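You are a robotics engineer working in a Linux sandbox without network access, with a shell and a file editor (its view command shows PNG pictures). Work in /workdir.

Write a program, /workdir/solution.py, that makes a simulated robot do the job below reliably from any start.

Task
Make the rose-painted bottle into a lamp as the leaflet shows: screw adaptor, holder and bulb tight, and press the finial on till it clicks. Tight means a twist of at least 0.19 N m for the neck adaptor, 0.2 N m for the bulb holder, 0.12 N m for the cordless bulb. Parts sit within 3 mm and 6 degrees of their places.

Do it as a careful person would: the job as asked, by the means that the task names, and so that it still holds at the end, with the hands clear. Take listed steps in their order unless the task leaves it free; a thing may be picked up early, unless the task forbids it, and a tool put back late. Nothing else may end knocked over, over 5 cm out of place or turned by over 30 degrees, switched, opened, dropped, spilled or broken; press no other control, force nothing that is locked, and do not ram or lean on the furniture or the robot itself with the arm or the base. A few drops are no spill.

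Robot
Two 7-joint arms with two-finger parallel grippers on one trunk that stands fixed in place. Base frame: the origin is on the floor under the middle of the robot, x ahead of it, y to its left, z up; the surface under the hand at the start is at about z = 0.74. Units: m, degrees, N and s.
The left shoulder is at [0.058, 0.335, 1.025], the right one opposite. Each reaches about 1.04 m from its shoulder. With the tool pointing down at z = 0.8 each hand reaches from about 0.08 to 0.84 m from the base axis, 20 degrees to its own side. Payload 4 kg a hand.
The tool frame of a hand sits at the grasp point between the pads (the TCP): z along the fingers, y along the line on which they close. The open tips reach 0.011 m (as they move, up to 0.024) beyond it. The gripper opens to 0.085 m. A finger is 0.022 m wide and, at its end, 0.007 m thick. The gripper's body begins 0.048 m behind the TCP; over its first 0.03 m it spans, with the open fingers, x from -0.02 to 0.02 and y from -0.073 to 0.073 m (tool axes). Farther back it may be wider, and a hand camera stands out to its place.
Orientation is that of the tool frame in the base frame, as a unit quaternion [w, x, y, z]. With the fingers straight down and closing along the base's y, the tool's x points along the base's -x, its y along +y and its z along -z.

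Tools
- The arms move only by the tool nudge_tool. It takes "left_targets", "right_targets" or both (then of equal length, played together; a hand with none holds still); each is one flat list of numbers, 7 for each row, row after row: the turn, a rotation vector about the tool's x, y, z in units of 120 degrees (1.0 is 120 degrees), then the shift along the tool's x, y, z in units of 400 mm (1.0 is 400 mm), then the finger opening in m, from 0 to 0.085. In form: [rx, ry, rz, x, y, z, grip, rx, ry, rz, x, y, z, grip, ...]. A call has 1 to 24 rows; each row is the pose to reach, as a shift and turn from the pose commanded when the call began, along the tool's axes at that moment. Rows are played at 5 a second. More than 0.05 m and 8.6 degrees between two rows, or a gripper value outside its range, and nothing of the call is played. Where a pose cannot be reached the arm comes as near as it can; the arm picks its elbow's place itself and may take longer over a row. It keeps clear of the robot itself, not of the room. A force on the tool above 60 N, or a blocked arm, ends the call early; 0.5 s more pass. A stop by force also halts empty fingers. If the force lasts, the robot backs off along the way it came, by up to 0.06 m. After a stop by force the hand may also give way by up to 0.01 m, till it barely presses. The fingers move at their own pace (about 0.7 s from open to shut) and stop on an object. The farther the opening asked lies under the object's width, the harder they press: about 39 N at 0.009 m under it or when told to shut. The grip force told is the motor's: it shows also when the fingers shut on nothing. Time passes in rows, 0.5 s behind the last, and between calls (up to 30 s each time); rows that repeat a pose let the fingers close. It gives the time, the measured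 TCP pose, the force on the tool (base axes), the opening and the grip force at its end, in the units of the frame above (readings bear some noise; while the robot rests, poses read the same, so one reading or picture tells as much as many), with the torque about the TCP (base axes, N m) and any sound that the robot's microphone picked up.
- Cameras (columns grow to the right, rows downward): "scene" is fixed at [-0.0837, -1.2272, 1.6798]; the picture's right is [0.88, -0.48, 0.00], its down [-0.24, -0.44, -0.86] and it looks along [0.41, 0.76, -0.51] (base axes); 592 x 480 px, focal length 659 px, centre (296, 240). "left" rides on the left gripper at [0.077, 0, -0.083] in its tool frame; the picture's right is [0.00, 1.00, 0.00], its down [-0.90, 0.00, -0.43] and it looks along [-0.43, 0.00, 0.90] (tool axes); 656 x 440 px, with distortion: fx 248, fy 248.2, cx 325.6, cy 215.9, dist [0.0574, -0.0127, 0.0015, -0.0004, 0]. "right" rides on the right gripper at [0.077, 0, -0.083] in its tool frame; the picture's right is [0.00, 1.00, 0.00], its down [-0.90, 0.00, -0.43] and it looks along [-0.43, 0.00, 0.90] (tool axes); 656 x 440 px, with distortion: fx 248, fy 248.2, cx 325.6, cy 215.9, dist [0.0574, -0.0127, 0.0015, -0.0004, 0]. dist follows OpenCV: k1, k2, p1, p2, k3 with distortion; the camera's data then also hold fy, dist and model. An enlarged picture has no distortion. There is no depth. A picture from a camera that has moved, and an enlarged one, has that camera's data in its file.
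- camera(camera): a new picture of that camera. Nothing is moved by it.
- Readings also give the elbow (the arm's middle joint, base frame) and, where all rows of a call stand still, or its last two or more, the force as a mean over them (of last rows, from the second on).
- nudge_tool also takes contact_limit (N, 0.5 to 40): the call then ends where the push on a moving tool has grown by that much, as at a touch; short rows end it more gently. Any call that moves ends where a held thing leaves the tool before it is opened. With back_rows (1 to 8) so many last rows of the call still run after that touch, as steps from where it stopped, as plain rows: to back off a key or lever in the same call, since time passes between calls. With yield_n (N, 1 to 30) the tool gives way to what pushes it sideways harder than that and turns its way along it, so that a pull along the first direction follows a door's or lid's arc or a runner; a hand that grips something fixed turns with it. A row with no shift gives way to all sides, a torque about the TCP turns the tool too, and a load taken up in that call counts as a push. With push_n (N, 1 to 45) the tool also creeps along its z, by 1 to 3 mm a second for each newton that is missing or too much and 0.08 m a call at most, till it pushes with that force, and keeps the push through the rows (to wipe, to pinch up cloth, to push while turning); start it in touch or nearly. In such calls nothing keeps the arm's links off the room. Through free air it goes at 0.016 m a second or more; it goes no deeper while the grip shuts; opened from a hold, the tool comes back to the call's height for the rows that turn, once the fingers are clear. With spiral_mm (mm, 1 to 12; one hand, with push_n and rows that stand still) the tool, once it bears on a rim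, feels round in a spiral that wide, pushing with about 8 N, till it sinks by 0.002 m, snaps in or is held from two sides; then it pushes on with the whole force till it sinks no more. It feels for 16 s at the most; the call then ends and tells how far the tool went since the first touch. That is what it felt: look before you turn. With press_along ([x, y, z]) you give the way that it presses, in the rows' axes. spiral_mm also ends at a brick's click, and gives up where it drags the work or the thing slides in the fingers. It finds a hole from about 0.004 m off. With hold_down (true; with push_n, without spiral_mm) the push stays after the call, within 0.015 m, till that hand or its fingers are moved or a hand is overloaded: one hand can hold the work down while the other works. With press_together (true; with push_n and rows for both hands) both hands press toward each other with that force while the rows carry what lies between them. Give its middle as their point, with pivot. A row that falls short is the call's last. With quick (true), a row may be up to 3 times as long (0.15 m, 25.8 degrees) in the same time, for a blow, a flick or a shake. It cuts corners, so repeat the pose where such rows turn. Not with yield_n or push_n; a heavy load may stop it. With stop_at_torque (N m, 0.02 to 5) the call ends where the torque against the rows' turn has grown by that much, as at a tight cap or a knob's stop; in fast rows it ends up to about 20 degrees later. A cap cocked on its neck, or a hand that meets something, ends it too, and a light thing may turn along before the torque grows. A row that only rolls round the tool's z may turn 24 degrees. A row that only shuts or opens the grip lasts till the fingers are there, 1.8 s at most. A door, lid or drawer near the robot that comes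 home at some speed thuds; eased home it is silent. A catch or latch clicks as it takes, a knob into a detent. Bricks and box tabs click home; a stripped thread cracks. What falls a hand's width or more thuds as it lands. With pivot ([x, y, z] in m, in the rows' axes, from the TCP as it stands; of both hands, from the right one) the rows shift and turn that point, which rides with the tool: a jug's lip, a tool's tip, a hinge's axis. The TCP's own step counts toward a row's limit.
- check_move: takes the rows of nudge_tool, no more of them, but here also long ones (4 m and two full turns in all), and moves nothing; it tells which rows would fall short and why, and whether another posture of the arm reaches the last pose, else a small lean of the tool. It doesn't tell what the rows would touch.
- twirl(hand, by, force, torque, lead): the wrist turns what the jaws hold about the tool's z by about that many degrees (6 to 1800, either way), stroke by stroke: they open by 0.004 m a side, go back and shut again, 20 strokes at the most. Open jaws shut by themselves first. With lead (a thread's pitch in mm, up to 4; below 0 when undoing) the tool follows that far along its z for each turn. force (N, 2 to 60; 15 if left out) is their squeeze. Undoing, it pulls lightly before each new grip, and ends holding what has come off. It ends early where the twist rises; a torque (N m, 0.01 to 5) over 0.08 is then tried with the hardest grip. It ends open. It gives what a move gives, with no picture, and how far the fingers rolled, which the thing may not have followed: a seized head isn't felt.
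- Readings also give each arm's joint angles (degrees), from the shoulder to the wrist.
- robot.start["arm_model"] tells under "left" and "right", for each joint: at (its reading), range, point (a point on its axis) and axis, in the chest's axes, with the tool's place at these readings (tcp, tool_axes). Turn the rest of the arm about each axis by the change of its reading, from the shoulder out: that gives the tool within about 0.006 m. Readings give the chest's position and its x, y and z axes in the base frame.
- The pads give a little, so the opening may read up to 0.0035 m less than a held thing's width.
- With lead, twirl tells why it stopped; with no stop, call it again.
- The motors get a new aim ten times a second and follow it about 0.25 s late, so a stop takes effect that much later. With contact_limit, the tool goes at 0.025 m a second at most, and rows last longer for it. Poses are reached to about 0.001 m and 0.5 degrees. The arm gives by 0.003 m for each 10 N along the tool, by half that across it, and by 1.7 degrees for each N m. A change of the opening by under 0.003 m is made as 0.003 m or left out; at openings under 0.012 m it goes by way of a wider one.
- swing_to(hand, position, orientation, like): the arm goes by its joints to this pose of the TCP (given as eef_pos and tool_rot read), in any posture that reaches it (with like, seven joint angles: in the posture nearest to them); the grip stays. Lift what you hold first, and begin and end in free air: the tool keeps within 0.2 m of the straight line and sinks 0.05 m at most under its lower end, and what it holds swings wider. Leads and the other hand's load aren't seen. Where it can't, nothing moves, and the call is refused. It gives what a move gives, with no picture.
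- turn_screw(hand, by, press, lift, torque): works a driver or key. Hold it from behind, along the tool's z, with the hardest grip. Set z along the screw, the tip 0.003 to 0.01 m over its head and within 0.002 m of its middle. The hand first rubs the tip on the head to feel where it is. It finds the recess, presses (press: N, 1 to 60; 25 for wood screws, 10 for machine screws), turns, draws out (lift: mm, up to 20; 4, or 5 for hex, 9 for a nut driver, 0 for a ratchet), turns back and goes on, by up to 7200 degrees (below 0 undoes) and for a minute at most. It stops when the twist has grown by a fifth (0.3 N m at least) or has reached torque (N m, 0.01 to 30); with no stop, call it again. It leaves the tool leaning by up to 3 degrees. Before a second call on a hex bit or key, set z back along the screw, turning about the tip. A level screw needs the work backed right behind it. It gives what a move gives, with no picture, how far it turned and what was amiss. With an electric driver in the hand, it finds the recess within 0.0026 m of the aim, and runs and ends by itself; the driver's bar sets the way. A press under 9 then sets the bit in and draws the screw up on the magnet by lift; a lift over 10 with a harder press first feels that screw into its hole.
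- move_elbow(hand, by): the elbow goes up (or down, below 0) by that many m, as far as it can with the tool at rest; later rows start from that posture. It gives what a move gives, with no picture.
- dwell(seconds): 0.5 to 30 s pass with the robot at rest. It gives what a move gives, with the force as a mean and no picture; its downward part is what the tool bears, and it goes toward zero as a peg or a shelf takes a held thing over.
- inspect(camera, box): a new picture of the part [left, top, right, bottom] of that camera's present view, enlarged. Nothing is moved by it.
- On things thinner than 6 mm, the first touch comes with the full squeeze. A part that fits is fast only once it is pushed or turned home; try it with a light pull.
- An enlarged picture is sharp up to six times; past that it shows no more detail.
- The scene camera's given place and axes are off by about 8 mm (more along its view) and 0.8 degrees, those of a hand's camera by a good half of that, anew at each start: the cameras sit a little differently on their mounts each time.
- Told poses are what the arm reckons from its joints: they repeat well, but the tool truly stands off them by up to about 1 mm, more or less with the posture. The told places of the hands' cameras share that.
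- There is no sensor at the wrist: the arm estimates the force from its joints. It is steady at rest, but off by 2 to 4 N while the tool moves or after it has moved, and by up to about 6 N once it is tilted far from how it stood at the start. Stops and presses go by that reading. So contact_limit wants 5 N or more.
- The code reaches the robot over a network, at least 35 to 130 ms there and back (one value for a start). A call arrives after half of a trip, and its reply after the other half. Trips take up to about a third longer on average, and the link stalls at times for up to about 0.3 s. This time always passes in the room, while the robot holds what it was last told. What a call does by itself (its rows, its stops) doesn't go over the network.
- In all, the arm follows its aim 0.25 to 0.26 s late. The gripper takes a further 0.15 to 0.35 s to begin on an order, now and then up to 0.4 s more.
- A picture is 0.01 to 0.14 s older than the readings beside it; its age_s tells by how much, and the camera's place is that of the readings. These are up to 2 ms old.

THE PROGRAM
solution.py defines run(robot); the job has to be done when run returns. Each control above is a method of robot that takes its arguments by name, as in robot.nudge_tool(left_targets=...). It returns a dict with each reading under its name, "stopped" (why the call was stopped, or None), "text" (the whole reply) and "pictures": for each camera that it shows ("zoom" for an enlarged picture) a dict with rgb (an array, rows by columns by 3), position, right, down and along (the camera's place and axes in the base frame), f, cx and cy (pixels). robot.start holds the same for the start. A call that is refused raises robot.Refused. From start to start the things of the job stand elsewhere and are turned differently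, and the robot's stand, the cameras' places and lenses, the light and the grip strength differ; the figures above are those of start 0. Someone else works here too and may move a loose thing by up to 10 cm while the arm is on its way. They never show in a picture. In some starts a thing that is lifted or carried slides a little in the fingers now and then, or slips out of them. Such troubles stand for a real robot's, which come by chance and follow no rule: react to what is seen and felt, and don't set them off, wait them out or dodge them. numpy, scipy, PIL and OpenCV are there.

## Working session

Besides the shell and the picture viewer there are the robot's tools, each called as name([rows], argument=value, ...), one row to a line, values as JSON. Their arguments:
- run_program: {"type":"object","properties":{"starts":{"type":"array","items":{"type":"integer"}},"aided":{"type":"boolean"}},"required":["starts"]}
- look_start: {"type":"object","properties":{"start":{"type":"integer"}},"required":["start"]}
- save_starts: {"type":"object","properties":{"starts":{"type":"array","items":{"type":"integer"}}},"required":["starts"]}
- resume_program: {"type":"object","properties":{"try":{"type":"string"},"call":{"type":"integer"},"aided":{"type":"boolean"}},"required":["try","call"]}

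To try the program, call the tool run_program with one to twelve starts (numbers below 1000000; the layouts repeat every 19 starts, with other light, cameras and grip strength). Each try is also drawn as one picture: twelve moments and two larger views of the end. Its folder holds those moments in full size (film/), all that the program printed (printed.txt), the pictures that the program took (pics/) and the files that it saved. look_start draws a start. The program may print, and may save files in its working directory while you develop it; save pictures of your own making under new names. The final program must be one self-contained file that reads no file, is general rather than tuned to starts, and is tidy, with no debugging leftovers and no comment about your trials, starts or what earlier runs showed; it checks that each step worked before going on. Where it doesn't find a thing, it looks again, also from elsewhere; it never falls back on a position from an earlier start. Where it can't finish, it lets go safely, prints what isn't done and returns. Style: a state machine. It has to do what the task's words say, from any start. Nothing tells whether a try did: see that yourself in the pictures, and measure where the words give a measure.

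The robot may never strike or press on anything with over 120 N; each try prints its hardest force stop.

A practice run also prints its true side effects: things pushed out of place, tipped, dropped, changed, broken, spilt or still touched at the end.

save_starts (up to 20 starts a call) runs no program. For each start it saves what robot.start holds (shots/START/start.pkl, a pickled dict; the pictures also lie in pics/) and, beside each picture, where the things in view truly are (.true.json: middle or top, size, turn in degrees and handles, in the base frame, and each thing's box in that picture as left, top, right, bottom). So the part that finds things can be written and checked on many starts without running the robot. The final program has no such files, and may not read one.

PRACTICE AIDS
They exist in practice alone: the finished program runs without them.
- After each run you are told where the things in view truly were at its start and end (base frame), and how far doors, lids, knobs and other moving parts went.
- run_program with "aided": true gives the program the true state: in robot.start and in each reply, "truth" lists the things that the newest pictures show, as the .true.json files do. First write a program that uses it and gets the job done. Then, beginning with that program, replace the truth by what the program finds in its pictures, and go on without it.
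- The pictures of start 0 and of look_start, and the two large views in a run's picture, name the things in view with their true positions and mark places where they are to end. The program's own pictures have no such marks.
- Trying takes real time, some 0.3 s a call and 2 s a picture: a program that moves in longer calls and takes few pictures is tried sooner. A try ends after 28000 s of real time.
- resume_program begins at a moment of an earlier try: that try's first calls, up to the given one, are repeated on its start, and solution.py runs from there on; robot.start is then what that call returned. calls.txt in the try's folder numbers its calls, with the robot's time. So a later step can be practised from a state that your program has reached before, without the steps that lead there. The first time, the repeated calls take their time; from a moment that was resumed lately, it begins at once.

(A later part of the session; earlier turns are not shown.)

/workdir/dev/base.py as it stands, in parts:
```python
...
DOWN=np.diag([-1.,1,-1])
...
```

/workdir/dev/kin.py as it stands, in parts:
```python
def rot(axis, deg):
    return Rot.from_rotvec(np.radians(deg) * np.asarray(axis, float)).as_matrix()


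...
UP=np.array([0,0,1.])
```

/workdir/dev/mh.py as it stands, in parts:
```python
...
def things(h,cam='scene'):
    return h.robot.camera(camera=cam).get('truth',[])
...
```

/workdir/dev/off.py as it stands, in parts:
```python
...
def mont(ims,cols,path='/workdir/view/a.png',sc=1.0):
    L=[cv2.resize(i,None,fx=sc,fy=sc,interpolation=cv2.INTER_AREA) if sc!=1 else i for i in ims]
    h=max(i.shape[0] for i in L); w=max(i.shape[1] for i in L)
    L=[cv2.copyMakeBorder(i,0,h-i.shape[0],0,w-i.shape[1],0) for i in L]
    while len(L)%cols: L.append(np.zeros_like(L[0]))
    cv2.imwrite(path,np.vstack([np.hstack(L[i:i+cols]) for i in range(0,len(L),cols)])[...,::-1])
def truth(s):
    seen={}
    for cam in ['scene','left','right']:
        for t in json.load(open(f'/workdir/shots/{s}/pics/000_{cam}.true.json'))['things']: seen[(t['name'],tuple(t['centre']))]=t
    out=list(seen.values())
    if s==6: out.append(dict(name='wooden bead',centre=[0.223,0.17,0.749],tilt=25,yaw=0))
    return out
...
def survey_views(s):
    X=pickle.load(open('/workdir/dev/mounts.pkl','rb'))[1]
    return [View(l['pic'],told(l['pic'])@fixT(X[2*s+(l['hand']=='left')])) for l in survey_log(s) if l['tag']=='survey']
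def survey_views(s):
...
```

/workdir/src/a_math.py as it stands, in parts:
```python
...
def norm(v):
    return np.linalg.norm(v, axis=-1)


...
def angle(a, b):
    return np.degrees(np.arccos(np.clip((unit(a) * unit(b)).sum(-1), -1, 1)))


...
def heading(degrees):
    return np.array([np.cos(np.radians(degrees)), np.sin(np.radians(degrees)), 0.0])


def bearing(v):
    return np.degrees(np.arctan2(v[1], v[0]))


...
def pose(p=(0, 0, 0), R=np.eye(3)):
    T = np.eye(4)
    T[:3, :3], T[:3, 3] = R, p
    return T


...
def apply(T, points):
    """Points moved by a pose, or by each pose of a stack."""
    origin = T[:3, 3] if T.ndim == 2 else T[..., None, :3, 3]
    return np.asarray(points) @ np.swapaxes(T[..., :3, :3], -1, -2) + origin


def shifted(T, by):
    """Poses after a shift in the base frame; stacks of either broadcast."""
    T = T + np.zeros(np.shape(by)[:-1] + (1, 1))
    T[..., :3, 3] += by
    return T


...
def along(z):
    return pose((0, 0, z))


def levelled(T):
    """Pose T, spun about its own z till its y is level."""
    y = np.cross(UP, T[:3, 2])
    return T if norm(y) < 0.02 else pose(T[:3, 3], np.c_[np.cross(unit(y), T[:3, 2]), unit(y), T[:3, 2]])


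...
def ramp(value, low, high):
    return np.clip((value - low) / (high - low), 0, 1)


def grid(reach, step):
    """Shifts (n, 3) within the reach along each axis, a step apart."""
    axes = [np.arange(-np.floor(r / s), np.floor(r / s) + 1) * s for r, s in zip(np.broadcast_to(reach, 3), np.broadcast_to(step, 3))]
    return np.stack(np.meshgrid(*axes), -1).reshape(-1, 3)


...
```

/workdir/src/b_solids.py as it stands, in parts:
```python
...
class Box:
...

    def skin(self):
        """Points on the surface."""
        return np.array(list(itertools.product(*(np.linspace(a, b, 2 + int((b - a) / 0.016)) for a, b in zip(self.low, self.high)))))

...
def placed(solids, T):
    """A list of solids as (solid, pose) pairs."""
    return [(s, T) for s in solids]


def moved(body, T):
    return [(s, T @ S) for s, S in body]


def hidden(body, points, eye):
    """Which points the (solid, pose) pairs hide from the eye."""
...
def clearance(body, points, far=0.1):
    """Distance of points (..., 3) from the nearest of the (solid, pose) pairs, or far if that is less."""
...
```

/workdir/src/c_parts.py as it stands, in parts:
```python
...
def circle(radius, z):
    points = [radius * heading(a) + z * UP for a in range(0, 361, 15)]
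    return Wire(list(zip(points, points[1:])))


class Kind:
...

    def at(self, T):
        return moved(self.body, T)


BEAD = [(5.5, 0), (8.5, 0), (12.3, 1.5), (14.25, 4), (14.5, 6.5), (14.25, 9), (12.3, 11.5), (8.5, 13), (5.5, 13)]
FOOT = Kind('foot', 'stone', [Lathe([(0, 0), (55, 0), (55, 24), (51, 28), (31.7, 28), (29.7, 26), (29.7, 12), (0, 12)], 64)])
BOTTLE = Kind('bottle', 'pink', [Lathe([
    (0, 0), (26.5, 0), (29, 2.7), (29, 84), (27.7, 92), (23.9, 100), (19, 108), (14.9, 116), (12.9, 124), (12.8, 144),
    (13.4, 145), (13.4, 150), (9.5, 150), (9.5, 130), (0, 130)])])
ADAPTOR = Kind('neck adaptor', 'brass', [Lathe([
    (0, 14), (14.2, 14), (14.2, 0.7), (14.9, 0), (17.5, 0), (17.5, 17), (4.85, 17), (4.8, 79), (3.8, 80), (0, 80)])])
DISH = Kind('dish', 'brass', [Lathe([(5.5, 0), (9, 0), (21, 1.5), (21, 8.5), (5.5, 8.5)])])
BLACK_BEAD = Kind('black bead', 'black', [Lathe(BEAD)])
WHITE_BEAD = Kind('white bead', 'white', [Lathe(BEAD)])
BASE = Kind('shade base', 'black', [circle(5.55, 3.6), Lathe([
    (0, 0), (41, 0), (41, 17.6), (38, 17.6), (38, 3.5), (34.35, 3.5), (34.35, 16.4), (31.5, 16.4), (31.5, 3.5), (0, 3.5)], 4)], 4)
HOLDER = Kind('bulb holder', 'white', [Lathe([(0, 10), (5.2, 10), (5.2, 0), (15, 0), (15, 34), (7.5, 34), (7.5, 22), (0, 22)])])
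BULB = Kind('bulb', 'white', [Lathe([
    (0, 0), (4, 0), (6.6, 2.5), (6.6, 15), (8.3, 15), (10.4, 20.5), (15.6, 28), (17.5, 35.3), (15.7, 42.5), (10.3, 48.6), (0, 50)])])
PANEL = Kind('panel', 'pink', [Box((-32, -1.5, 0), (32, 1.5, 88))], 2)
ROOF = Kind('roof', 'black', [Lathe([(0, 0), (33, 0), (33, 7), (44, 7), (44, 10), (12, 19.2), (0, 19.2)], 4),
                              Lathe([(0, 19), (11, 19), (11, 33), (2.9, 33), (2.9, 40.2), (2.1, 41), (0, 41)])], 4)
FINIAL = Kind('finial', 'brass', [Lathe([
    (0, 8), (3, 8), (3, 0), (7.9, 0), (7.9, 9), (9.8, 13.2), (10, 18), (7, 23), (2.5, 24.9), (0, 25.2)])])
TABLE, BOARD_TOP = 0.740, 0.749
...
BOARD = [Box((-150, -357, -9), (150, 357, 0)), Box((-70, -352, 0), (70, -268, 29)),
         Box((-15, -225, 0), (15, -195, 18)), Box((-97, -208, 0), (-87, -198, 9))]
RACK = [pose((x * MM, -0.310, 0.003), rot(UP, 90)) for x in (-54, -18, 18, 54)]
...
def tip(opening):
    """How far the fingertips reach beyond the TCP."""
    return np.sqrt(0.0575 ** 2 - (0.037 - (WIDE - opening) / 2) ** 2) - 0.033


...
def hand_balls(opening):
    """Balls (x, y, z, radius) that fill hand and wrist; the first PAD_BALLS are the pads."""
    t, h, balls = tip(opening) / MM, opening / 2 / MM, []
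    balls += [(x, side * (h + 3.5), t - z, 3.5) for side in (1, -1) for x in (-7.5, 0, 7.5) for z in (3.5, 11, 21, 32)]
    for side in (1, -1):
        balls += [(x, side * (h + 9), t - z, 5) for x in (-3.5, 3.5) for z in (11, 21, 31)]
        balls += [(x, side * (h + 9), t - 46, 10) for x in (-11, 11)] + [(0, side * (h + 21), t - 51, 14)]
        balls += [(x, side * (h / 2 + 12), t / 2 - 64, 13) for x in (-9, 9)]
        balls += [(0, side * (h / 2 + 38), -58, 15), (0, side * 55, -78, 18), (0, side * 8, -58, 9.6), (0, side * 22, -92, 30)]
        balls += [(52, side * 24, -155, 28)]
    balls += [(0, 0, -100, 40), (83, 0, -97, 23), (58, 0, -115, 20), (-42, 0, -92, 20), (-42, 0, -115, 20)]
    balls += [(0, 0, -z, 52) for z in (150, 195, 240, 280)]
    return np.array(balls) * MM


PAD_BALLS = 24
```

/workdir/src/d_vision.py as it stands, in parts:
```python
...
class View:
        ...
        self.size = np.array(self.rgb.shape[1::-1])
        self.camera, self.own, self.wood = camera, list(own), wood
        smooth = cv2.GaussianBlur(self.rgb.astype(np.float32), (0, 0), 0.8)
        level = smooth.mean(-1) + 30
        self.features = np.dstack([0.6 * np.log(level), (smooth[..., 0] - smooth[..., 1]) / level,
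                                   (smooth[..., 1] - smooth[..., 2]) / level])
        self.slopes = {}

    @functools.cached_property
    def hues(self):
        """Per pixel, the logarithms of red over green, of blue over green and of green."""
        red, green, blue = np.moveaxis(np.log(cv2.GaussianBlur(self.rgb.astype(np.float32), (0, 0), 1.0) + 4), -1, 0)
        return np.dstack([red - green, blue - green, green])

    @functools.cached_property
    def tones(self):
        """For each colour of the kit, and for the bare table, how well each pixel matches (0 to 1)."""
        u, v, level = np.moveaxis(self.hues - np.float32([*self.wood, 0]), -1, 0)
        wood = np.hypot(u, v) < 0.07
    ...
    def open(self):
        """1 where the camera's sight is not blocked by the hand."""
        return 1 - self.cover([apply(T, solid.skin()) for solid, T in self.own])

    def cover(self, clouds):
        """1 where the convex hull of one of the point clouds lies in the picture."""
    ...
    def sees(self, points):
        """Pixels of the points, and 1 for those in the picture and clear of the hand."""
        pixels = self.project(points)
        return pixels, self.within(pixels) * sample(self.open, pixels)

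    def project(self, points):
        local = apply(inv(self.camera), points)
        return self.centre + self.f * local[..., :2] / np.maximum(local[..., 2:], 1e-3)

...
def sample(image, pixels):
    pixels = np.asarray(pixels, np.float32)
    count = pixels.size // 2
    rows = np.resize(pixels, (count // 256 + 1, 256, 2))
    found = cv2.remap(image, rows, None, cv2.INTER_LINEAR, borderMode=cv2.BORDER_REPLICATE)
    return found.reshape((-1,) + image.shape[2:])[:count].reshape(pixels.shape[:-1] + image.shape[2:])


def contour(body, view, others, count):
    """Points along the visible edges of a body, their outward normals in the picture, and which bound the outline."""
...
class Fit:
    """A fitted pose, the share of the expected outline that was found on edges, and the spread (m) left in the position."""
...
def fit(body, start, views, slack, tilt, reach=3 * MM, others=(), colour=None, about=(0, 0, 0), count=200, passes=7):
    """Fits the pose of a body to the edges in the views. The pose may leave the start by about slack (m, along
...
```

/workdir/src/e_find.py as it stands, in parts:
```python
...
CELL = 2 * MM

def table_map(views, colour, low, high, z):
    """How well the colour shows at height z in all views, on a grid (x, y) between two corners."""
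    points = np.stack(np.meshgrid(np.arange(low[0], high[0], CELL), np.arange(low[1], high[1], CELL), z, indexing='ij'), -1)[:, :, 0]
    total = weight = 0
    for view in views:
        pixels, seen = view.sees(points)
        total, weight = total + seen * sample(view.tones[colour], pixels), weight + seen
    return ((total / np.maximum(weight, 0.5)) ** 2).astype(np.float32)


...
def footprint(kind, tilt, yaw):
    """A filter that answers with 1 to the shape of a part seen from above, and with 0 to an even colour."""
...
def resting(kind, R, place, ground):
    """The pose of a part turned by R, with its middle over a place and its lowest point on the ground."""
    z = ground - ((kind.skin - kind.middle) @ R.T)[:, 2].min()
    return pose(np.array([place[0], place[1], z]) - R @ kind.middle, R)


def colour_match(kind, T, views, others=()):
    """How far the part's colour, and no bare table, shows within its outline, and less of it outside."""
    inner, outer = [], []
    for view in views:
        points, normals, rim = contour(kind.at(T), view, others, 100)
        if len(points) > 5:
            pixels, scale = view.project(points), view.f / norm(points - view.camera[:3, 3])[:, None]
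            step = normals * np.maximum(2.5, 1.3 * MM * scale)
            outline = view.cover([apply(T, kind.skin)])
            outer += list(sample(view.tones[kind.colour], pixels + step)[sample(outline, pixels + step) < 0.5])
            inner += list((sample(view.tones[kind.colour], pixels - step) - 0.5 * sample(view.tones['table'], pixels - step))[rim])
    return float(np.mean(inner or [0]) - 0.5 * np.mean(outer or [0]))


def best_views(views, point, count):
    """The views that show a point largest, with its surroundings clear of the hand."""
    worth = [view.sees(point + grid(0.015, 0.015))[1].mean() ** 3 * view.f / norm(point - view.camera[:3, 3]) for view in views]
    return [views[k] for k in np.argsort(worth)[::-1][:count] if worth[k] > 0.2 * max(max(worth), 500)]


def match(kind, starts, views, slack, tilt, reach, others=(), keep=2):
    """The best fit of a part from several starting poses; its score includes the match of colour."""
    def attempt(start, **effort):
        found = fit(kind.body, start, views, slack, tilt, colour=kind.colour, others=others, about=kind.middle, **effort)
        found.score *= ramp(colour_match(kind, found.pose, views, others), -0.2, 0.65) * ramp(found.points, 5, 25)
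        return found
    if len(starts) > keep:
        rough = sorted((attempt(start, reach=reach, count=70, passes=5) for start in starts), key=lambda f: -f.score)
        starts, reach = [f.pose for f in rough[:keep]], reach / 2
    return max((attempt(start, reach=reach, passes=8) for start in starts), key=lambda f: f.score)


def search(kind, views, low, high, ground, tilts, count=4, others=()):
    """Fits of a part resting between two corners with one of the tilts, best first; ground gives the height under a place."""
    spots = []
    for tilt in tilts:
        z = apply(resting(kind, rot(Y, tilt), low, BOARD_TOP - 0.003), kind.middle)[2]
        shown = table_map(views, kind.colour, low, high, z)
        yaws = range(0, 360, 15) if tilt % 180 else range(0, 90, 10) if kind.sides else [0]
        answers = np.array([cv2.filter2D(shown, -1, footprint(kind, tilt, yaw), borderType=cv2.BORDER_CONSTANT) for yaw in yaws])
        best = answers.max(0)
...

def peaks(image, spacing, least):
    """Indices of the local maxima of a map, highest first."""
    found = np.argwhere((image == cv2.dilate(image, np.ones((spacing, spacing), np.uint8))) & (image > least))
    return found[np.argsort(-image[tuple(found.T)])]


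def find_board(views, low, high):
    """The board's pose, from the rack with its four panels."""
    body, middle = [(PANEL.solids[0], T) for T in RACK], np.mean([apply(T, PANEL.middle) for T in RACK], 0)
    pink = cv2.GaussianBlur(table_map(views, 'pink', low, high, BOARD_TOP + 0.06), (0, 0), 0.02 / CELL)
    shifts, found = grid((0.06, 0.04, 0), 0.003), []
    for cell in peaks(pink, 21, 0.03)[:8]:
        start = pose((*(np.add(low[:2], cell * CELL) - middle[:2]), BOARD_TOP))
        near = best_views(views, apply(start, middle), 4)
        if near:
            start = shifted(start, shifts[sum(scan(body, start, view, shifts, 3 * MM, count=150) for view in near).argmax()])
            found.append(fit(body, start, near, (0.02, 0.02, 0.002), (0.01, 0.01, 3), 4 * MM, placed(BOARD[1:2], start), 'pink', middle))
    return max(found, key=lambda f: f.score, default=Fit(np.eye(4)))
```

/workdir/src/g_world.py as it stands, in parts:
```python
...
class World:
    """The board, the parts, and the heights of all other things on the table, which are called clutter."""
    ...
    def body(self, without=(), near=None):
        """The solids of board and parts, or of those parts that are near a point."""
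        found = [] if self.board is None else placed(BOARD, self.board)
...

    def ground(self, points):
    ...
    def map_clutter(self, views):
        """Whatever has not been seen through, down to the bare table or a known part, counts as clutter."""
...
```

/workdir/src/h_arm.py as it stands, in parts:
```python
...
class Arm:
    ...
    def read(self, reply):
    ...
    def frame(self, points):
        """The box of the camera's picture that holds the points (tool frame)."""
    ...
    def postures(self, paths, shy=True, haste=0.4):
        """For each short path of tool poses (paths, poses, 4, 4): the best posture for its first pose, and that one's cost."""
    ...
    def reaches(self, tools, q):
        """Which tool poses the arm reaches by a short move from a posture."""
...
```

```bash
cd /workdir; python - <<'E'
s=open('src/c_parts.py').read()
s=s.replace('''    def at(self, T):
        return moved(self.body, T)
''','''    def at(self, T):
        return moved(self.body, T)

    def balls(self, T):
        """Small balls (x, y, z, radius) over the surface of the part at a pose."""
        points = self.skin[np.unique((self.skin / 0.014).round(), axis=0, return_index=True)[1]]
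        return np.c_[apply(T, points), np.full(len(points), 4.5 * MM)]
''')
s=s.replace('''    balls += [(x, side * (h + 3.5), t - z, 3.5) for side in (1, -1) for x in (-7.5, 0, 7.5) for z in (3.5, 11, 21, 32)]
''','''    balls += [(x, side * (h + 3.5), t - z, 3.5) for side in (1, -1) for x in (-7.5, 0, 7.5) for z in (3.5, 11, 21, 32)]
    balls += [(x, side * (h + y), t - 0.5, 0.5) for side in (1, -1) for x in (-10.5, 10.5) for y in (0.5, 6.5)]
''').replace("PAD_BALLS = 24","PAD_BALLS = 32")
open('src/c_parts.py','w').write(s)

s=open('src/e_find.py').read()
i=s.index('def table_map'); j=s.index('@functools.cache')
s=s[:i]+'''def table_map(views, colour, low, high, z, others=()):
    """How well the colour shows at height z in all views, on a grid (x, y) between two corners."""
    points = np.stack(np.meshgrid(np.arange(low[0], high[0], CELL), np.arange(low[1], high[1], CELL), z, indexing='ij'), -1)[:, :, 0]
    total = weight = 0
    for view in views:
        pixels, seen = view.sees(points)
        seen = seen * (1 - sample(view.cover([apply(T, solid.skin) for solid, T in others]), pixels))
        total, weight = total + seen * sample(view.tones[colour], pixels), weight + seen
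    return ((total / np.maximum(weight, 0.5)) ** 2).astype(np.float32)


'''+s[j:]
i=s.index('def colour_match'); j=s.index('def peaks')
s=s[:i]+'''def colour_match(kind, T, views, others=()):
    """How far the part's colour, and no bare table, shows within its outline, and less of it outside;
    and how much bare table lies round it."""
    inner, outer, table = [], [], []
    for view in views:
        points, normals, rim = contour(kind.at(T), view, others, 100)
        if len(points) > 5:
            pixels, scale = view.project(points), view.f / norm(points - view.camera[:3, 3])[:, None]
            step = normals * np.maximum(2.5, 1.3 * MM * scale)
            beside = (pixels + step)[sample(view.cover([apply(T, kind.skin)]), pixels + step) < 0.5]
            outer += list(sample(view.tones[kind.colour], beside))
            table += list(sample(view.tones['table'], beside))
            inner += list((sample(view.tones[kind.colour], pixels - step) - 0.5 * sample(view.tones['table'], pixels - step))[rim])
    return float(np.mean(inner or [0]) - 0.5 * np.mean(outer or [0])), float(np.mean(table or [0]))


def best_views(views, point, count, others=()):
    """The views that show a point largest, with its surroundings clear of the hand and of other things."""
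    points, worth = point + grid((0.012, 0.012, 0), 0.012) + 0.004 * UP, []
    for view in views:
        seen = view.sees(points)[1] * ~hidden(others, points, view.camera[:3, 3])
        worth.append(seen.mean() ** 3 * view.f / norm(point - view.camera[:3, 3]))
    return [views[k] for k in np.argsort(worth)[::-1][:count] if worth[k] > 0.2 * max(max(worth), 300)]


def match(kind, starts, views, slack, tilt, reach, others=(), keep=2):
    """The best fit of a part from several starting poses; its score includes the match of colour."""
    def attempt(start, **effort):
        found = fit(kind.body, start, views, slack, tilt, colour=kind.colour, others=others, about=kind.middle, **effort)
        found.score *= ramp(colour_match(kind, found.pose, views, others)[0], -0.2, 0.65) * ramp(found.points, 5, 25)
        return found
    if len(starts) > keep:
        rough = sorted((attempt(start, reach=reach, count=70, passes=5) for start in starts), key=lambda f: -f.score)
        starts, reach = [f.pose for f in rough[:keep]], reach / 2
    return max((attempt(start, reach=reach, passes=8) for start in starts), key=lambda f: f.score)


def search(kind, views, world, low, high, tilts, count=8):
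    """Fits of a part that rests between two corners with one of the tilts, best first."""
    spots, known = [], [(solid, T) for solid, T in world.body() if isinstance(solid, Box) and solid is not BOARD[0]]
    for tilt in tilts:
        z = apply(resting(kind, rot(Y, tilt), low, BOARD_TOP - 0.003), kind.middle)[2]
        shown = table_map(views, kind.colour, low, high, z, known)
        yaws = range(0, 360, 15) if tilt % 180 else range(0, 90, 10) if kind.sides else [0]
        answers = np.array([cv2.filter2D(shown, -1, footprint(kind, tilt, yaw), borderType=cv2.BORDER_CONSTANT) for yaw in yaws])
        best = answers.max(0)
        for i, j in peaks(best, 11, 0.1):
            spots.append((best[i, j], np.array([low[0] + i * CELL, low[1] + j * CELL, z]), tilt, yaws[answers[:, i, j].argmax()]))
    found = []
    for _, place, tilt, yaw in sorted(spots, key=lambda spot: -spot[0])[:count]:
        others = world.body(near=place)
        near = best_views(views, place, 3, others)
        if near and sum(f.score > 0.75 for f in found) < 1:
            starts = [resting(kind, R, place, world.ground(place)) for R in leanings(kind, tilt, yaw)]
            best = match(kind, starts, near, 0.01, 25, 4 * MM, others)
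            gap = world.room(apply(best.pose, kind.skin)).min()
            best.score *= ramp(-abs(gap), -0.014, -0.006) * ramp(colour_match(kind, best.pose, near, others)[1], -0.6, 0.5)
            found.append(best)
    return sorted(found, key=lambda f: -f.score)


def leanings(kind, tilt, yaw):
    """Turns worth trying for a part whose footprint suggests this tilt and yaw."""
    R = rot(UP, yaw) @ rot(Y, tilt)
    if kind.height < 0.015 and tilt % 180 == 0:
        return [R] + [rot(heading(a), 32) @ R for a in range(0, 360, 60)]
    if tilt % 180 == 0 or kind.sides:
        return [R]
    turns_round = range(0, 360, 45) if kind.height < 0.03 else (0, 180)
    return [rot(UP, yaw + a) @ rot(Y, tilt + b) for a in turns_round for b in ((-32, 0) if kind.height < 0.03 else (0, 20))]


'''+s[j:]
s=s.replace("""    return max(found, key=lambda f: f.score, default=Fit(np.eye(4)))
""","""    best = max(found, key=lambda f: f.score, default=Fit(pose((0.5, 0, BOARD_TOP))))
    whole = fit(body + placed(BOARD, np.eye(4)), best.pose, views, (3 * MM, 3 * MM, 1e-6), (0.01, 0.01, 1), about=middle)
    return Fit(shifted(whole.pose, (BOARD_TOP - whole.pose[2, 3]) * UP), best.score)
""")
open('src/e_find.py','w').write(s)

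s=open('src/b_solids.py').read()
s=s.replace('''    def skin(self):
        """Points on the surface."""''','''    @functools.cached_property
    def skin(self):
        """Points on the surface."""''').replace('''    def skin(self):
        rings =''','''    @functools.cached_property
    def skin(self):
        rings =''')
open('src/b_solids.py','w').write(s)
for f in('src/c_parts.py','src/d_vision.py'):
    s=open(f).read(); s=s.replace('.skin()','.skin'); open(f,'w').write(s)
E
cat > src/i_plan.py <<'E'
# ---------------------------------------------------------------- grasps

ROUND, SQUARE, TWO_WAYS = range(0, 360, 15), range(0, 360, 90), (0, 180)
ANY_TILT = range(-165, 181, 15)
STAND_OFF, LIFT, HOVER = 0.04, 0.06, 0.012


class Grip:
    """Ways to pinch a part at a point (mm): the width there, the opening to come with, how far the fingertips may go past
    the point, and the tool's tilts and yaws in the part's frame. A tilt above 0 puts the camera on top."""

    def __init__(self, kind, point, width, opening, bites, tilts=ANY_TILT, yaws=ROUND):
        self.kind, self.point, self.width, self.opening = kind, np.array(point) * MM, width * MM, opening * MM
        self.bites, self.tilts, self.yaws = bites, tilts, yaws

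    @functools.cached_property
    def choices(self):
        """Tool poses in the part's frame (yaws, choices, 4, 4), and the cost and the tilt of each choice."""
        tools, costs, tilts = [], [], []
        for tilt, bite, aside in itertools.product(self.tilts, self.bites, (0, -4, 4)):
            R = rot(Y, tilt) @ DOWN
            tool = pose(self.point - R @ (aside * MM, 0, tip(self.width) - bite * MM), R)
            balls = np.concatenate([hand_balls(self.opening), hand_balls(self.width)[PAD_BALLS:]])
            path = np.array([tool @ along(-back) for back in (0, 0.015, 0.03)])
            if (clearance(self.kind.body, apply(path, balls[:, :3])) - balls[:, 3]).min() > 1.5 * MM:
                tools.append(tool)
                costs.append(1.5 * (1 - bite / max(self.bites)) ** 2 + 0.1 * abs(aside))
                tilts.append(tilt)
        return np.array([pose(R=rot(UP, yaw)) @ np.array(tools) for yaw in self.yaws]), np.array(costs), np.array(tilts)


GRIPS = [
    Grip(BOTTLE, (0, 0, 142), 26.5, 50, (18,), range(-30, 46, 15)),
    Grip(BOTTLE, (0, 0, 62), 58, 85, (12, 17, 22), (45, 60, 75, 90, 105, -60, -75, -90)),
    Grip(ADAPTOR, (0, 0, 8.5), 35, 49, (5, 8, 11)),
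    Grip(DISH, (0, 0, 5.5), 42, 54, (2, 3, 4.3)),
    Grip(BLACK_BEAD, (0, 0, 6.5), 29, 41, (2.5, 4, 5.3)),
    Grip(WHITE_BEAD, (0, 0, 6.5), 29, 41, (2.5, 4, 5.3)),
    Grip(BASE, (0, 36.25, 13), 9.5, 22, (3, 5, 7.5), yaws=SQUARE),
    Grip(BASE, (0, -36.25, 13), 9.5, 22, (3, 5, 7.5), yaws=SQUARE),
    Grip(HOLDER, (0, 0, 26), 30, 42, (4, 7, 10)),
    Grip(BULB, (0, 0, 35.3), 35, 48, (5, 8, 11)),
    Grip(PANEL, (0, 0, 79), 3, 17, (8, 12), yaws=TWO_WAYS),
    Grip(ROOF, (0, 0, 28), 22, 36, (3, 5, 7.5)),
    Grip(FINIAL, (0, 0, 16), 20, 32, (2.5, 4, 6, 8)),
]


def hand_cost(world, tools, grip, without=()):
    """The cost of coming to each tool pose with the open hand and closing it there: 0 with ample room, infinite with none."""
    wide, shut = hand_balls(grip.opening), hand_balls(grip.width)[:PAD_BALLS]
    balls = np.concatenate([shut, wide] + [wide[PAD_BALLS - 8:] - (0, 0, back, 0) for back in (0.02, 0.04)])
    behind = np.maximum(tip(grip.width) - np.r_[shut[:, 2], wide[:, 2], np.tile(wide[PAD_BALLS - 8:, 2], 2)], 0)
    cost = np.full(len(tools), np.inf)
    able = (world.room(apply(tools, shut[:, :3]), without) - shut[:, 3]).min(-1, initial=1) > 0.6 * MM
    centres = apply(tools[able], balls[:, :3])
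    tight = (world.room(centres, without) - balls[:, 3] - 0.02 * behind).min(-1, initial=1)
    ample = ((world.room(centres + 5 * MM * UP, without) - balls[:, 3]) / (5 * MM + 0.1 * behind)).min(-1, initial=1)
    clutter = (world.clutter(centres) - balls[:, 3]).min(-1, initial=1)
    cost[able] = np.where(tight > 0.5 * MM, 4 * (1 - ample) ** 2 + 40 * np.maximum(0.01 - clutter, 0), np.inf)
    return cost


def place_costs(arm, grip, tools, rise, shy=False, haste=0.0):
    """For tool poses at which a part sits in its place: the posture at the given height over it, and the cost."""
    cost = hand_cost(arm.world, tools, grip) + 0.3 * (angle(tools[:, :3, 2], -UP) / 45) ** 2 + 1.5 * np.maximum(-tools[:, 2, 0], 0)
    q, able = np.zeros((len(tools), 7)), np.isfinite(cost)
    if able.any():
        paths = np.stack([shifted(tools[able], (rise + 0.01) * UP), tools[able], tools[able] @ along(-STAND_OFF)], 1)
        q[able], effort = arm.postures(paths, shy, haste)
        cost[able] += effort
        if shy:
            balls = hand_balls(grip.opening)
            room = (clearance(arm.other.body(), apply(paths, balls[:, :3]), 0.13) - balls[:, 3]).min((-1, -2))
            cost[able] += np.where(room > 0.02, 4 * ramp(-room, -0.06, -0.02), np.inf)
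    return q, cost


Way = collections.namedtuple('Way', 'cost arm grip tool q')


def best_way(arms, part, seats, rise, haste=0.3, avoid=()):
    """The best arm and grasp (tool pose in the part's frame) to take a part and bring it to one of its seats."""
    world, best = arms[0].world, Way(np.inf, *[None] * 4)
    gap = world.room(apply(part.pose, part.kind.skin), [part]).min()
    rested = shifted(part.pose, -np.clip(gap, -3 * MM, 3 * MM) * UP * (part.kind is not PANEL))
    for grip in (grip for grip in GRIPS if grip.kind is part.kind):
        tools, costs, tilts = grip.choices
        picks = rested @ tools
        lean = angle(picks[..., :3, 2], -UP)
        cost = np.where(lean < 62, costs + 0.6 * (lean / 45) ** 2, np.inf)
        for failed in avoid:
            cost += 2 * (angle(picks[..., :3, 0], failed[:3, 0]) < 25)
        able = np.isfinite(cost)
        cost[able] += hand_cost(world, picks[able], grip, [part])
        short = [(yaw, np.flatnonzero(tilts == tilt)[cost[yaw, tilts == tilt].argmin()]) for yaw in range(len(tools)) for tilt in set(tilts)]
        short = sorted((k for k in short if np.isfinite(cost[k])), key=lambda k: cost[k])[:120]
        for arm in arms if short else ():
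            at = np.array([picks[k] for k in short])
            q, effort = arm.postures(np.stack([at @ along(-STAND_OFF), at, shifted(at, LIFT * UP)], 1), False, haste)
            placing = {}
            for n in np.argsort(effort + [cost[k] for k in short]):
                k = short[n]
                if effort[n] + cost[k] < best.cost:
                    if k[1] not in placing:
                        placing[k[1]] = place_costs(arm, grip, seats @ tools[0, k[1]], rise)[1].min()
                    if effort[n] + cost[k] + placing[k[1]] < best.cost:
                        best = Way(effort[n] + cost[k] + placing[k[1]], arm, grip, tools[k], q[n])
    return best


def vantages(arm, base, like, points, others):
    """Two tool poses near the base pose that show the points well and from different sides, the nearer one last."""
    shifts = grid((0.06, 0.06, 0.03), 0.03) + 0.03 * UP
    tools, balls = shifted(base, shifts), arm.balls()

    def room(poses):
        return arm.room(apply(poses, balls[:, :3]), balls[:, 3]).min(-1)

    least = min(room(base) - MM, 0.015)
    local = apply(np.linalg.inv(tools), points)
    sight = apply(inv(arm.mount), local)
    seen = (np.abs(sight[..., :2]) < sight[..., 2:] * (1.0, 0.75)).all(-1)
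    seen &= ~hidden(arm.own(), local.reshape(-1, 3), arm.mount[:3, 3]).reshape(seen.shape)
    eyes = (tools @ arm.mount)[:, :3, 3]
    worth = np.array([(mask & ~hidden(others, points, eye)).mean() for mask, eye in zip(seen, eyes)])
    worth = worth / max(worth.max(), 0.1)
    able = arm.reaches(tools, like) & (np.minimum(room(tools), room(shifted(base, shifts / 2))) > least) | (norm(shifts) == 0)
    last = np.where(able, worth - 4 * norm(shifts), -9).argmax()
    able &= room(shifted(base, (shifts + shifts[last]) / 2)) > least
    parallax = angle(eyes - points.mean(0), eyes[last] - points.mean(0))
    first = np.where(able, worth * (0.4 + 0.6 * ramp(parallax, 0, 25)) - 1.5 * norm(shifts), -9).argmax()
    return tools[[first, last]]
E
cat > dev/f2.py <<'E'
exec(open('/workdir/dev/off.py').read())
KINDS=[(FOOT,'lamp foot',[0]),(BOTTLE,'lamp bottle',[0,90]),(ROOF,'shade roof',[0]),(BASE,'shade base',[0]),(ADAPTOR,'neck adaptor',[101]),(DISH,'brass dish',[0]),
 (HOLDER,'bulb holder',[0]),(BULB,'cordless bulb',[72]),(WHITE_BEAD,'wooden bead',[0]),(BLACK_BEAD,'wooden bead',[0]),(BLACK_BEAD,'wooden bead',[0]),(FINIAL,'finial',[90])]
for s in map(int,sys.argv[1:]):
    S=survey_views(s); T=truth(s); c=np.mean([t['centre'] for t in T if 'panel' in t['name']],0)+[0,.31,-.047]
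    t0=time.time()
    W=World([k[0] for k in KINDS]+[PANEL]*4); b=find_board(S,(0.15,-0.65),(0.9,0.3)); W.board=b.pose if b.score>0.6 else pose(c)
    for p,R in zip(W.parts[-4:],RACK): p.pose=W.board@R
    line=[f'board {((W.board[:3,3]-c)*1e3).round(1)} {bearing(W.board[:3,0]):.1f}']
    for part,(kind,name,tilts) in zip(W.parts,KINDS):
        F=search(kind,S,W,(c[0]-0.26,c[1]-0.55,0),(c[0]+0.33,c[1]+0.55,0),tilts)
        out=[]
        for f in F[:2]:
            m=apply(f.pose,kind.middle); d=[(norm(m-t['centre']),t) for t in T]; d,t=min(d,key=lambda x:x[0])
            tl=angle(f.pose[:3,2],UP)
            out.append(f"{f.score:.2f}"+(f"[{d*1e3:.0f},{tl-t['tilt']:.0f}]" if t['name']==name and d<0.02 else f"({t['name'].split()[-1] if d<0.03 else '-'})"))
        if F and F[0].score>0.4: part.pose=levelled(F[0].pose) if not kind.sides else F[0].pose
        line.append(kind.name.split()[-1][:3]+' '+' '.join(out))
    t1=time.time(); W.map_clutter(S)
    pickle.dump(dict(board=W.board,poses=[(p.kind.name,p.pose) for p in W.parts],field=W.field.astype(np.float32)),open(f'/tmp/world{s}.pkl','wb'))
    print(s,round(t1-t0),round(time.time()-t1),' | '.join(line))
E
(python dev/f2.py 0 1 2 3 4 5 6 7 8 9 > /tmp/a.txt 2>&1 &  python dev/f2.py 10 11 12 13 14 15 16 17 18 > /tmp/b.txt 2>&1; wait); cat /tmp/a.txt /tmp/b.txt
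```

```text
0 13 1 board [1.3 0.6 0. ] -0.0 | foo 0.86[3,0] | bot 0.84[3,0] | roo 0.88[2,0] | bas 0.68[4,0] 0.14(-) | ada 0.79[3,0] | dis 0.84[2,2] | hol 0.91[3,1] 0.44(bulb) | bul 0.76[4,2] | bea 0.83[3,7] 0.36(-) | bea 0.84[3,8] 0.23(-) | bea 0.92[2,5] 0.23(-) | fin 0.88[2,-8]
1 7 1 board [ 1.5 -0.9  0. ] 0.1 | foo 0.91[3,2] | bot 0.78[1,0] | roo 0.88[1,0] | bas 0.68[4,1] 0.12(-) | ada 0.82[2,1] | dis 0.91[3,2] | hol 0.93[3,1] 0.61(bulb) | bul 0.88[4,-0] | bea 0.92[3,3] | bea 0.78[6,3] 0.18(-) | bea 0.89[1,6] 0.18(-) | fin 0.75[6,-2]
2 7 1 board [0.6 1.3 0. ] 0.1 | foo 0.86[2,1] | bot 0.80[0,0] | roo 0.88[1,0] | bas 0.50[3,9] 0.10(-) | ada 0.88[2,-0] | dis 0.92[4,1] | hol 0.93[1,0] 0.37(bulb) | bul 0.83[2,-6] 0.23(-) | bea 0.93[3,4] | bea 0.87[1,10] | bea 0.87[2,7] | fin 0.87[1,-32]
3 7 1 board [-0.3  0.8  0. ] -0.0 | foo 0.87[2,1] | bot 0.80[1,0] | roo 0.85[2,0] | bas 0.54[4,2] 0.08(-) | ada 0.91[5,0] | dis 0.94[2,2] | hol 0.94[2,1] 0.36(bulb) | bul 0.85[3,-7] 0.18(-) | bea 0.87[4,8] | bea 0.80[3,6] | bea 0.76[3,18] | fin 0.79[2,-12]
4 9 1 board [-0.9 -1.5  0. ] 0.1 | foo 0.87[1,1] | bot 0.82[3,0] | roo 0.65[4,6] 0.42(base) | bas 0.46[5,1] 0.13(-) | ada 0.87[1,0] | dis 0.95[1,0] | hol 0.94[3,1] 0.46(bulb) | bul 0.90[1,-0] 0.17(-) | bea 0.78[4,-0] 0.26(-) | bea 0.90[6,1] | bea 0.44(-) 0.32(-) | fin 0.86[1,-22]
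5 6 1 board [4.9 0.3 0. ] -1.1 | foo 0.83[1,1] | bot 0.83[2,0] | roo 0.82[1,0] | bas 0.69[1,0] 0.08(-) | ada 0.84[2,-1] | dis 0.91[2,0] | hol 0.91[1,1] 0.39(bulb) | bul 0.90[2,1] 0.24(-) | bea 0.93[4,2] | bea 0.84[2,10] | bea 0.86[1,7] | fin 0.83[2,-2]
6 7 1 board [ 0.3 -0.6  0. ] 0.1 | foo 0.88[2,2] | bot 0.83[1,0] | roo 0.86[0,0] | bas 0.65[1,1] 0.12(-) | ada 0.87[2,1] | dis 0.93[1,1] | hol 0.84[1,2] 0.43(bead) | bul 0.82[1,-1] | bea 0.93[2,3] | bea 0.87[1,8] | bea 0.86[0,5] 0.26(-) | fin 0.89[1,0]
7 8 1 board [-2.  -0.2  0. ] 0.2 | foo 0.87[2,2] | bot 0.86[1,0] | roo 0.85[1,0] | bas 0.63[4,1] 0.17(-) | ada 0.80[3,1] 0.26(dish) | dis 0.89[1,1] | hol 0.43(bulb) 0.37(bead) | bul 0.30(-) 0.29(-) | bea 0.90[3,4] | bea 0.86[1,5] | bea 0.89[1,7] | fin 0.87[1,-15]
8 7 0 board [-0.3 -0.3  0. ] 0.0 | foo 0.94[1,0] | bot 0.71[1,0] 0.28(-) | roo 0.89[4,0] | bas 0.82[6,0] | ada 0.91[4,0] | dis 0.88[1,2] | hol 0.91[1,0] 0.25(bulb) | bul 0.84[1,4] | bea 0.94[1,2] | bea 0.94[6,1] 0.29(-) | bea 0.94[6,4] 0.29(-) | fin 0.84[1,-2]
9 7 0 board [0.4 0.1 0. ] -0.0 | foo 0.89[2,1] | bot 0.89[2,0] | roo 0.90[1,0] | bas 0.82[1,1] | ada 0.85[1,-2] | dis 0.92[1,2] | hol 0.87[1,1] 0.50(bulb) | bul 0.84[1,-0] | bea 0.86[1,4] | bea 0.89[1,9] | bea 0.86[1,8] 0.23(-) | fin 0.90[1,-0]
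10 13 1 board [ 0.4 -1.8  0. ] 0.2 | foo 0.82[0,4] | bot 0.81[1,0] | roo 0.87[1,0] | bas 0.77[1,1] | ada 0.73[4,2] 0.16(-) | dis 0.92[3,6] | hol 0.90[2,1] 0.25(bulb) | bul 0.82[3,-1] 0.23(-) | bea 0.90[2,3] | bea 0.81[6,5] | bea 0.84[1,7] | fin 0.83[2,-2]
11 13 1 board [ 1.4 -1.6  0. ] -0.0 | foo 0.84[2,1] | bot 0.63[5,1] 0.21(-) | roo 0.87[2,0] 0.25(base) | bas 0.65[4,1] 0.14(-) | ada 0.83[4,-2] | dis 0.89[2,6] | hol 0.82[2,2] | bul 0.72[2,-7] 0.40(-) | bea 0.81[1,4] | bea 0.90[6,4] | bea 0.21(-) 0.21(-) | fin 0.73[4,-4] 0.68(-)
12 10 1 board [0. 0. 0.] 0.0 | foo 0.91[1,0] | bot 0.81[1,0] | roo 0.90[0,0] | bas 0.82[1,0] | ada 0.56[10,-2] 0.28(-) | dis 0.91[2,17] | hol 0.93[2,2] 0.19(bulb) | bul 0.77[3,-1] 0.31(-) | bea 0.90[2,3] | bea 0.88[2,5] 0.19(-) | bea 0.23(-) 0.22(-) | fin 0.91[1,-6]
13 7 1 board [ 0.6 -0.9  0. ] 0.2 | foo 0.80[1,1] | bot 0.82[1,0] | roo 0.89[2,0] | bas 0.50[5,6] 0.16(-) | ada 0.82[4,-1] | dis 0.78[2,7] | hol 0.91[3,1] | bul 0.80[3,1] | bea 0.87[3,4] | bea 0.83[2,10] 0.29(-) | bea 0.90[3,7] 0.29(-) | fin 0.82[4,2]
14 11 1 board [ 0.3 -1.9  0. ] 0.0 | foo 0.78[1,2] | bot 0.83[1,0] | roo 0.85[2,1] | bas 0.59[2,0] 0.09(-) | ada 0.76[4,-1] | dis 0.89[2,6] | hol 0.82[3,3] 0.22(bulb) | bul 0.65[3,1] 0.30(-) | bea 0.84[2,7] | bea 0.79[3,12] 0.18(-) | bea 0.74[7,8] 0.18(-) | fin 0.68[4,-2] 0.63(-)
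15 8 1 board [ 0.1 -1.2  0. ] 0.1 | foo 0.88[2,0] | bot 0.78[3,1] | roo 0.54[5,0] 0.49[5,2] | bas 0.67[5,8] 0.08(-) | ada 0.84[3,1] | dis 0.79[6,8] | hol 0.91[1,0] | bul 0.85[1,-3] | bea 0.78[2,3] | bea 0.36(-) 0.29(-) | bea 0.36(-) 0.29(-) | fin 0.85[2,-12]
16 6 1 board [0.6 1.5 0. ] -0.0 | foo 0.87[2,2] | bot 0.83[2,0] | roo 0.89[1,0] | bas 0.82[1,1] | ada 0.89[2,1] | dis 0.93[1,-0] | hol 0.93[3,1] 0.51(bulb) | bul 0.76[3,-21] | bea 0.94[1,3] | bea 0.88[1,3] | bea 0.92[1,3] | fin 0.90[3,-6]
17 7 1 board [1.7 1.6 0. ] 0.1 | foo 0.91[3,0] | bot 0.82[2,0] | roo 0.88[2,0] | bas 0.78[1,1] | ada 0.81[3,1] | dis 0.91[3,2] | hol 0.89[3,1] 0.48(bulb) | bul 0.83[2,-3] | bea 0.90[3,3] | bea 0.84[2,9] | bea 0.87[1,11] 0.11(-) | fin 0.82[1,12]
18 6 0 board [ 0.3 -1.3  0. ] 0.1 | foo 0.85[1,2] | bot 0.84[1,0] | roo 0.88[1,0] | bas 0.80[1,1] | ada 0.84[2,-1] | dis 0.91[4,9] | hol 0.92[2,1] 0.46(bulb) | bul 0.83[2,-1] | bea 0.90[2,3] | bea 0.87[1,4] | bea 0.89[1,5] | fin 0.88[2,-4]
```

```bash
cd /workdir; cat > dev/g1.py <<'E'
exec(open('/workdir/dev/off.py').read())
def world(s):
    d=pickle.load(open(f'/tmp/world{s}.pkl','rb')); K={k.name:k for k in (FOOT,BOTTLE,ROOF,BASE,ADAPTOR,DISH,HOLDER,BULB,WHITE_BEAD,BLACK_BEAD,FINIAL,PANEL)}
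    W=World([K[n] for n,_ in d['poses']]); W.board=d['board']; W.field=d['field']
    for p,(n,T) in zip(W.parts,d['poses']): p.pose=T
    return W
ims=[]
for s in (0,3,7,9,11,12):
    W=world(s); h=(W.field<0).sum(2); im=cv2.applyColorMap((h*9).astype(np.uint8),cv2.COLORMAP_VIRIDIS)[...,::-1]; im=cv2.resize(im,None,fx=2.5,fy=2.5,interpolation=0)
    for t in truth(s):
        c=(np.array(t['centre'])-W.CORNER)/0.01*2.5; cv2.circle(im,(int(c[1]),int(c[0])),3,(255,0,0),-1)
    ims.append(im)
for s,names,kind in ((7,['bulb holder'],HOLDER),(11,['wooden bead'],BLACK_BEAD),(12,['wooden bead'],BLACK_BEAD),(11,[],FINIAL),(14,[],FINIAL)):
    S=survey_views(s); W=world(s); cs=[np.array(t['centre']) for t in truth(s) if t['name'] in names]
    cs=[c for c in cs if all(p.pose is None or norm(p.middle-c)>0.01 for p in W.parts)]
    if not names:
        W.parts[11].pose=None; c=W.board[:3,3]
        cs=[apply(search(kind,S,W,(c[0]-0.26,c[1]-0.55,0),(c[0]+0.33,c[1]+0.55,0),[90])[1].pose,kind.middle)]
    for c in cs:
        V=best_views(S,c,3,W.body(near=c)); print(s,c,len(V)); row=[]
        f=match(kind,[pose(c-kind.middle)],V,0.01,25,0.004,W.body(near=c)); print(f.score,colour_match(kind,f.pose,V,W.body(near=c)))
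        for v in V:
            p=v.project(c).astype(int); im=np.vstack([cv2.copyMakeBorder(a,75,75,75,75,0)[p[1]:p[1]+150,p[0]:p[0]+150].copy() for a in (v.rgb,np.dstack([(v.tones[kind.colour]*255).astype(np.uint8)]*3))]); row.append(im)
        ims.append(np.hstack(row))
mont(ims,3,sc=1.0)
E
python dev/g1.py
```

```text
7 [ 0.28  -0.26   0.766] 3
0.8077512560121991 (0.7882260680198669, 0.9544311761856079)
11 [0.27  0.131 0.747] 3
0.7112798721675802 (0.6804636120796204, 0.9996324181556702)
12 [0.366 0.237 0.755] 3
0.9111845453341119 (0.872947096824646, 1.0)
11 [ 0.5386 -0.2468  0.7521] 3
0.6515683634545468 (0.8330462574958801, 0.6660924553871155)
14 [ 0.5659 -0.3911  0.7668] 3
0.7562615452925455 (0.7543439269065857, 0.46897003054618835)
```

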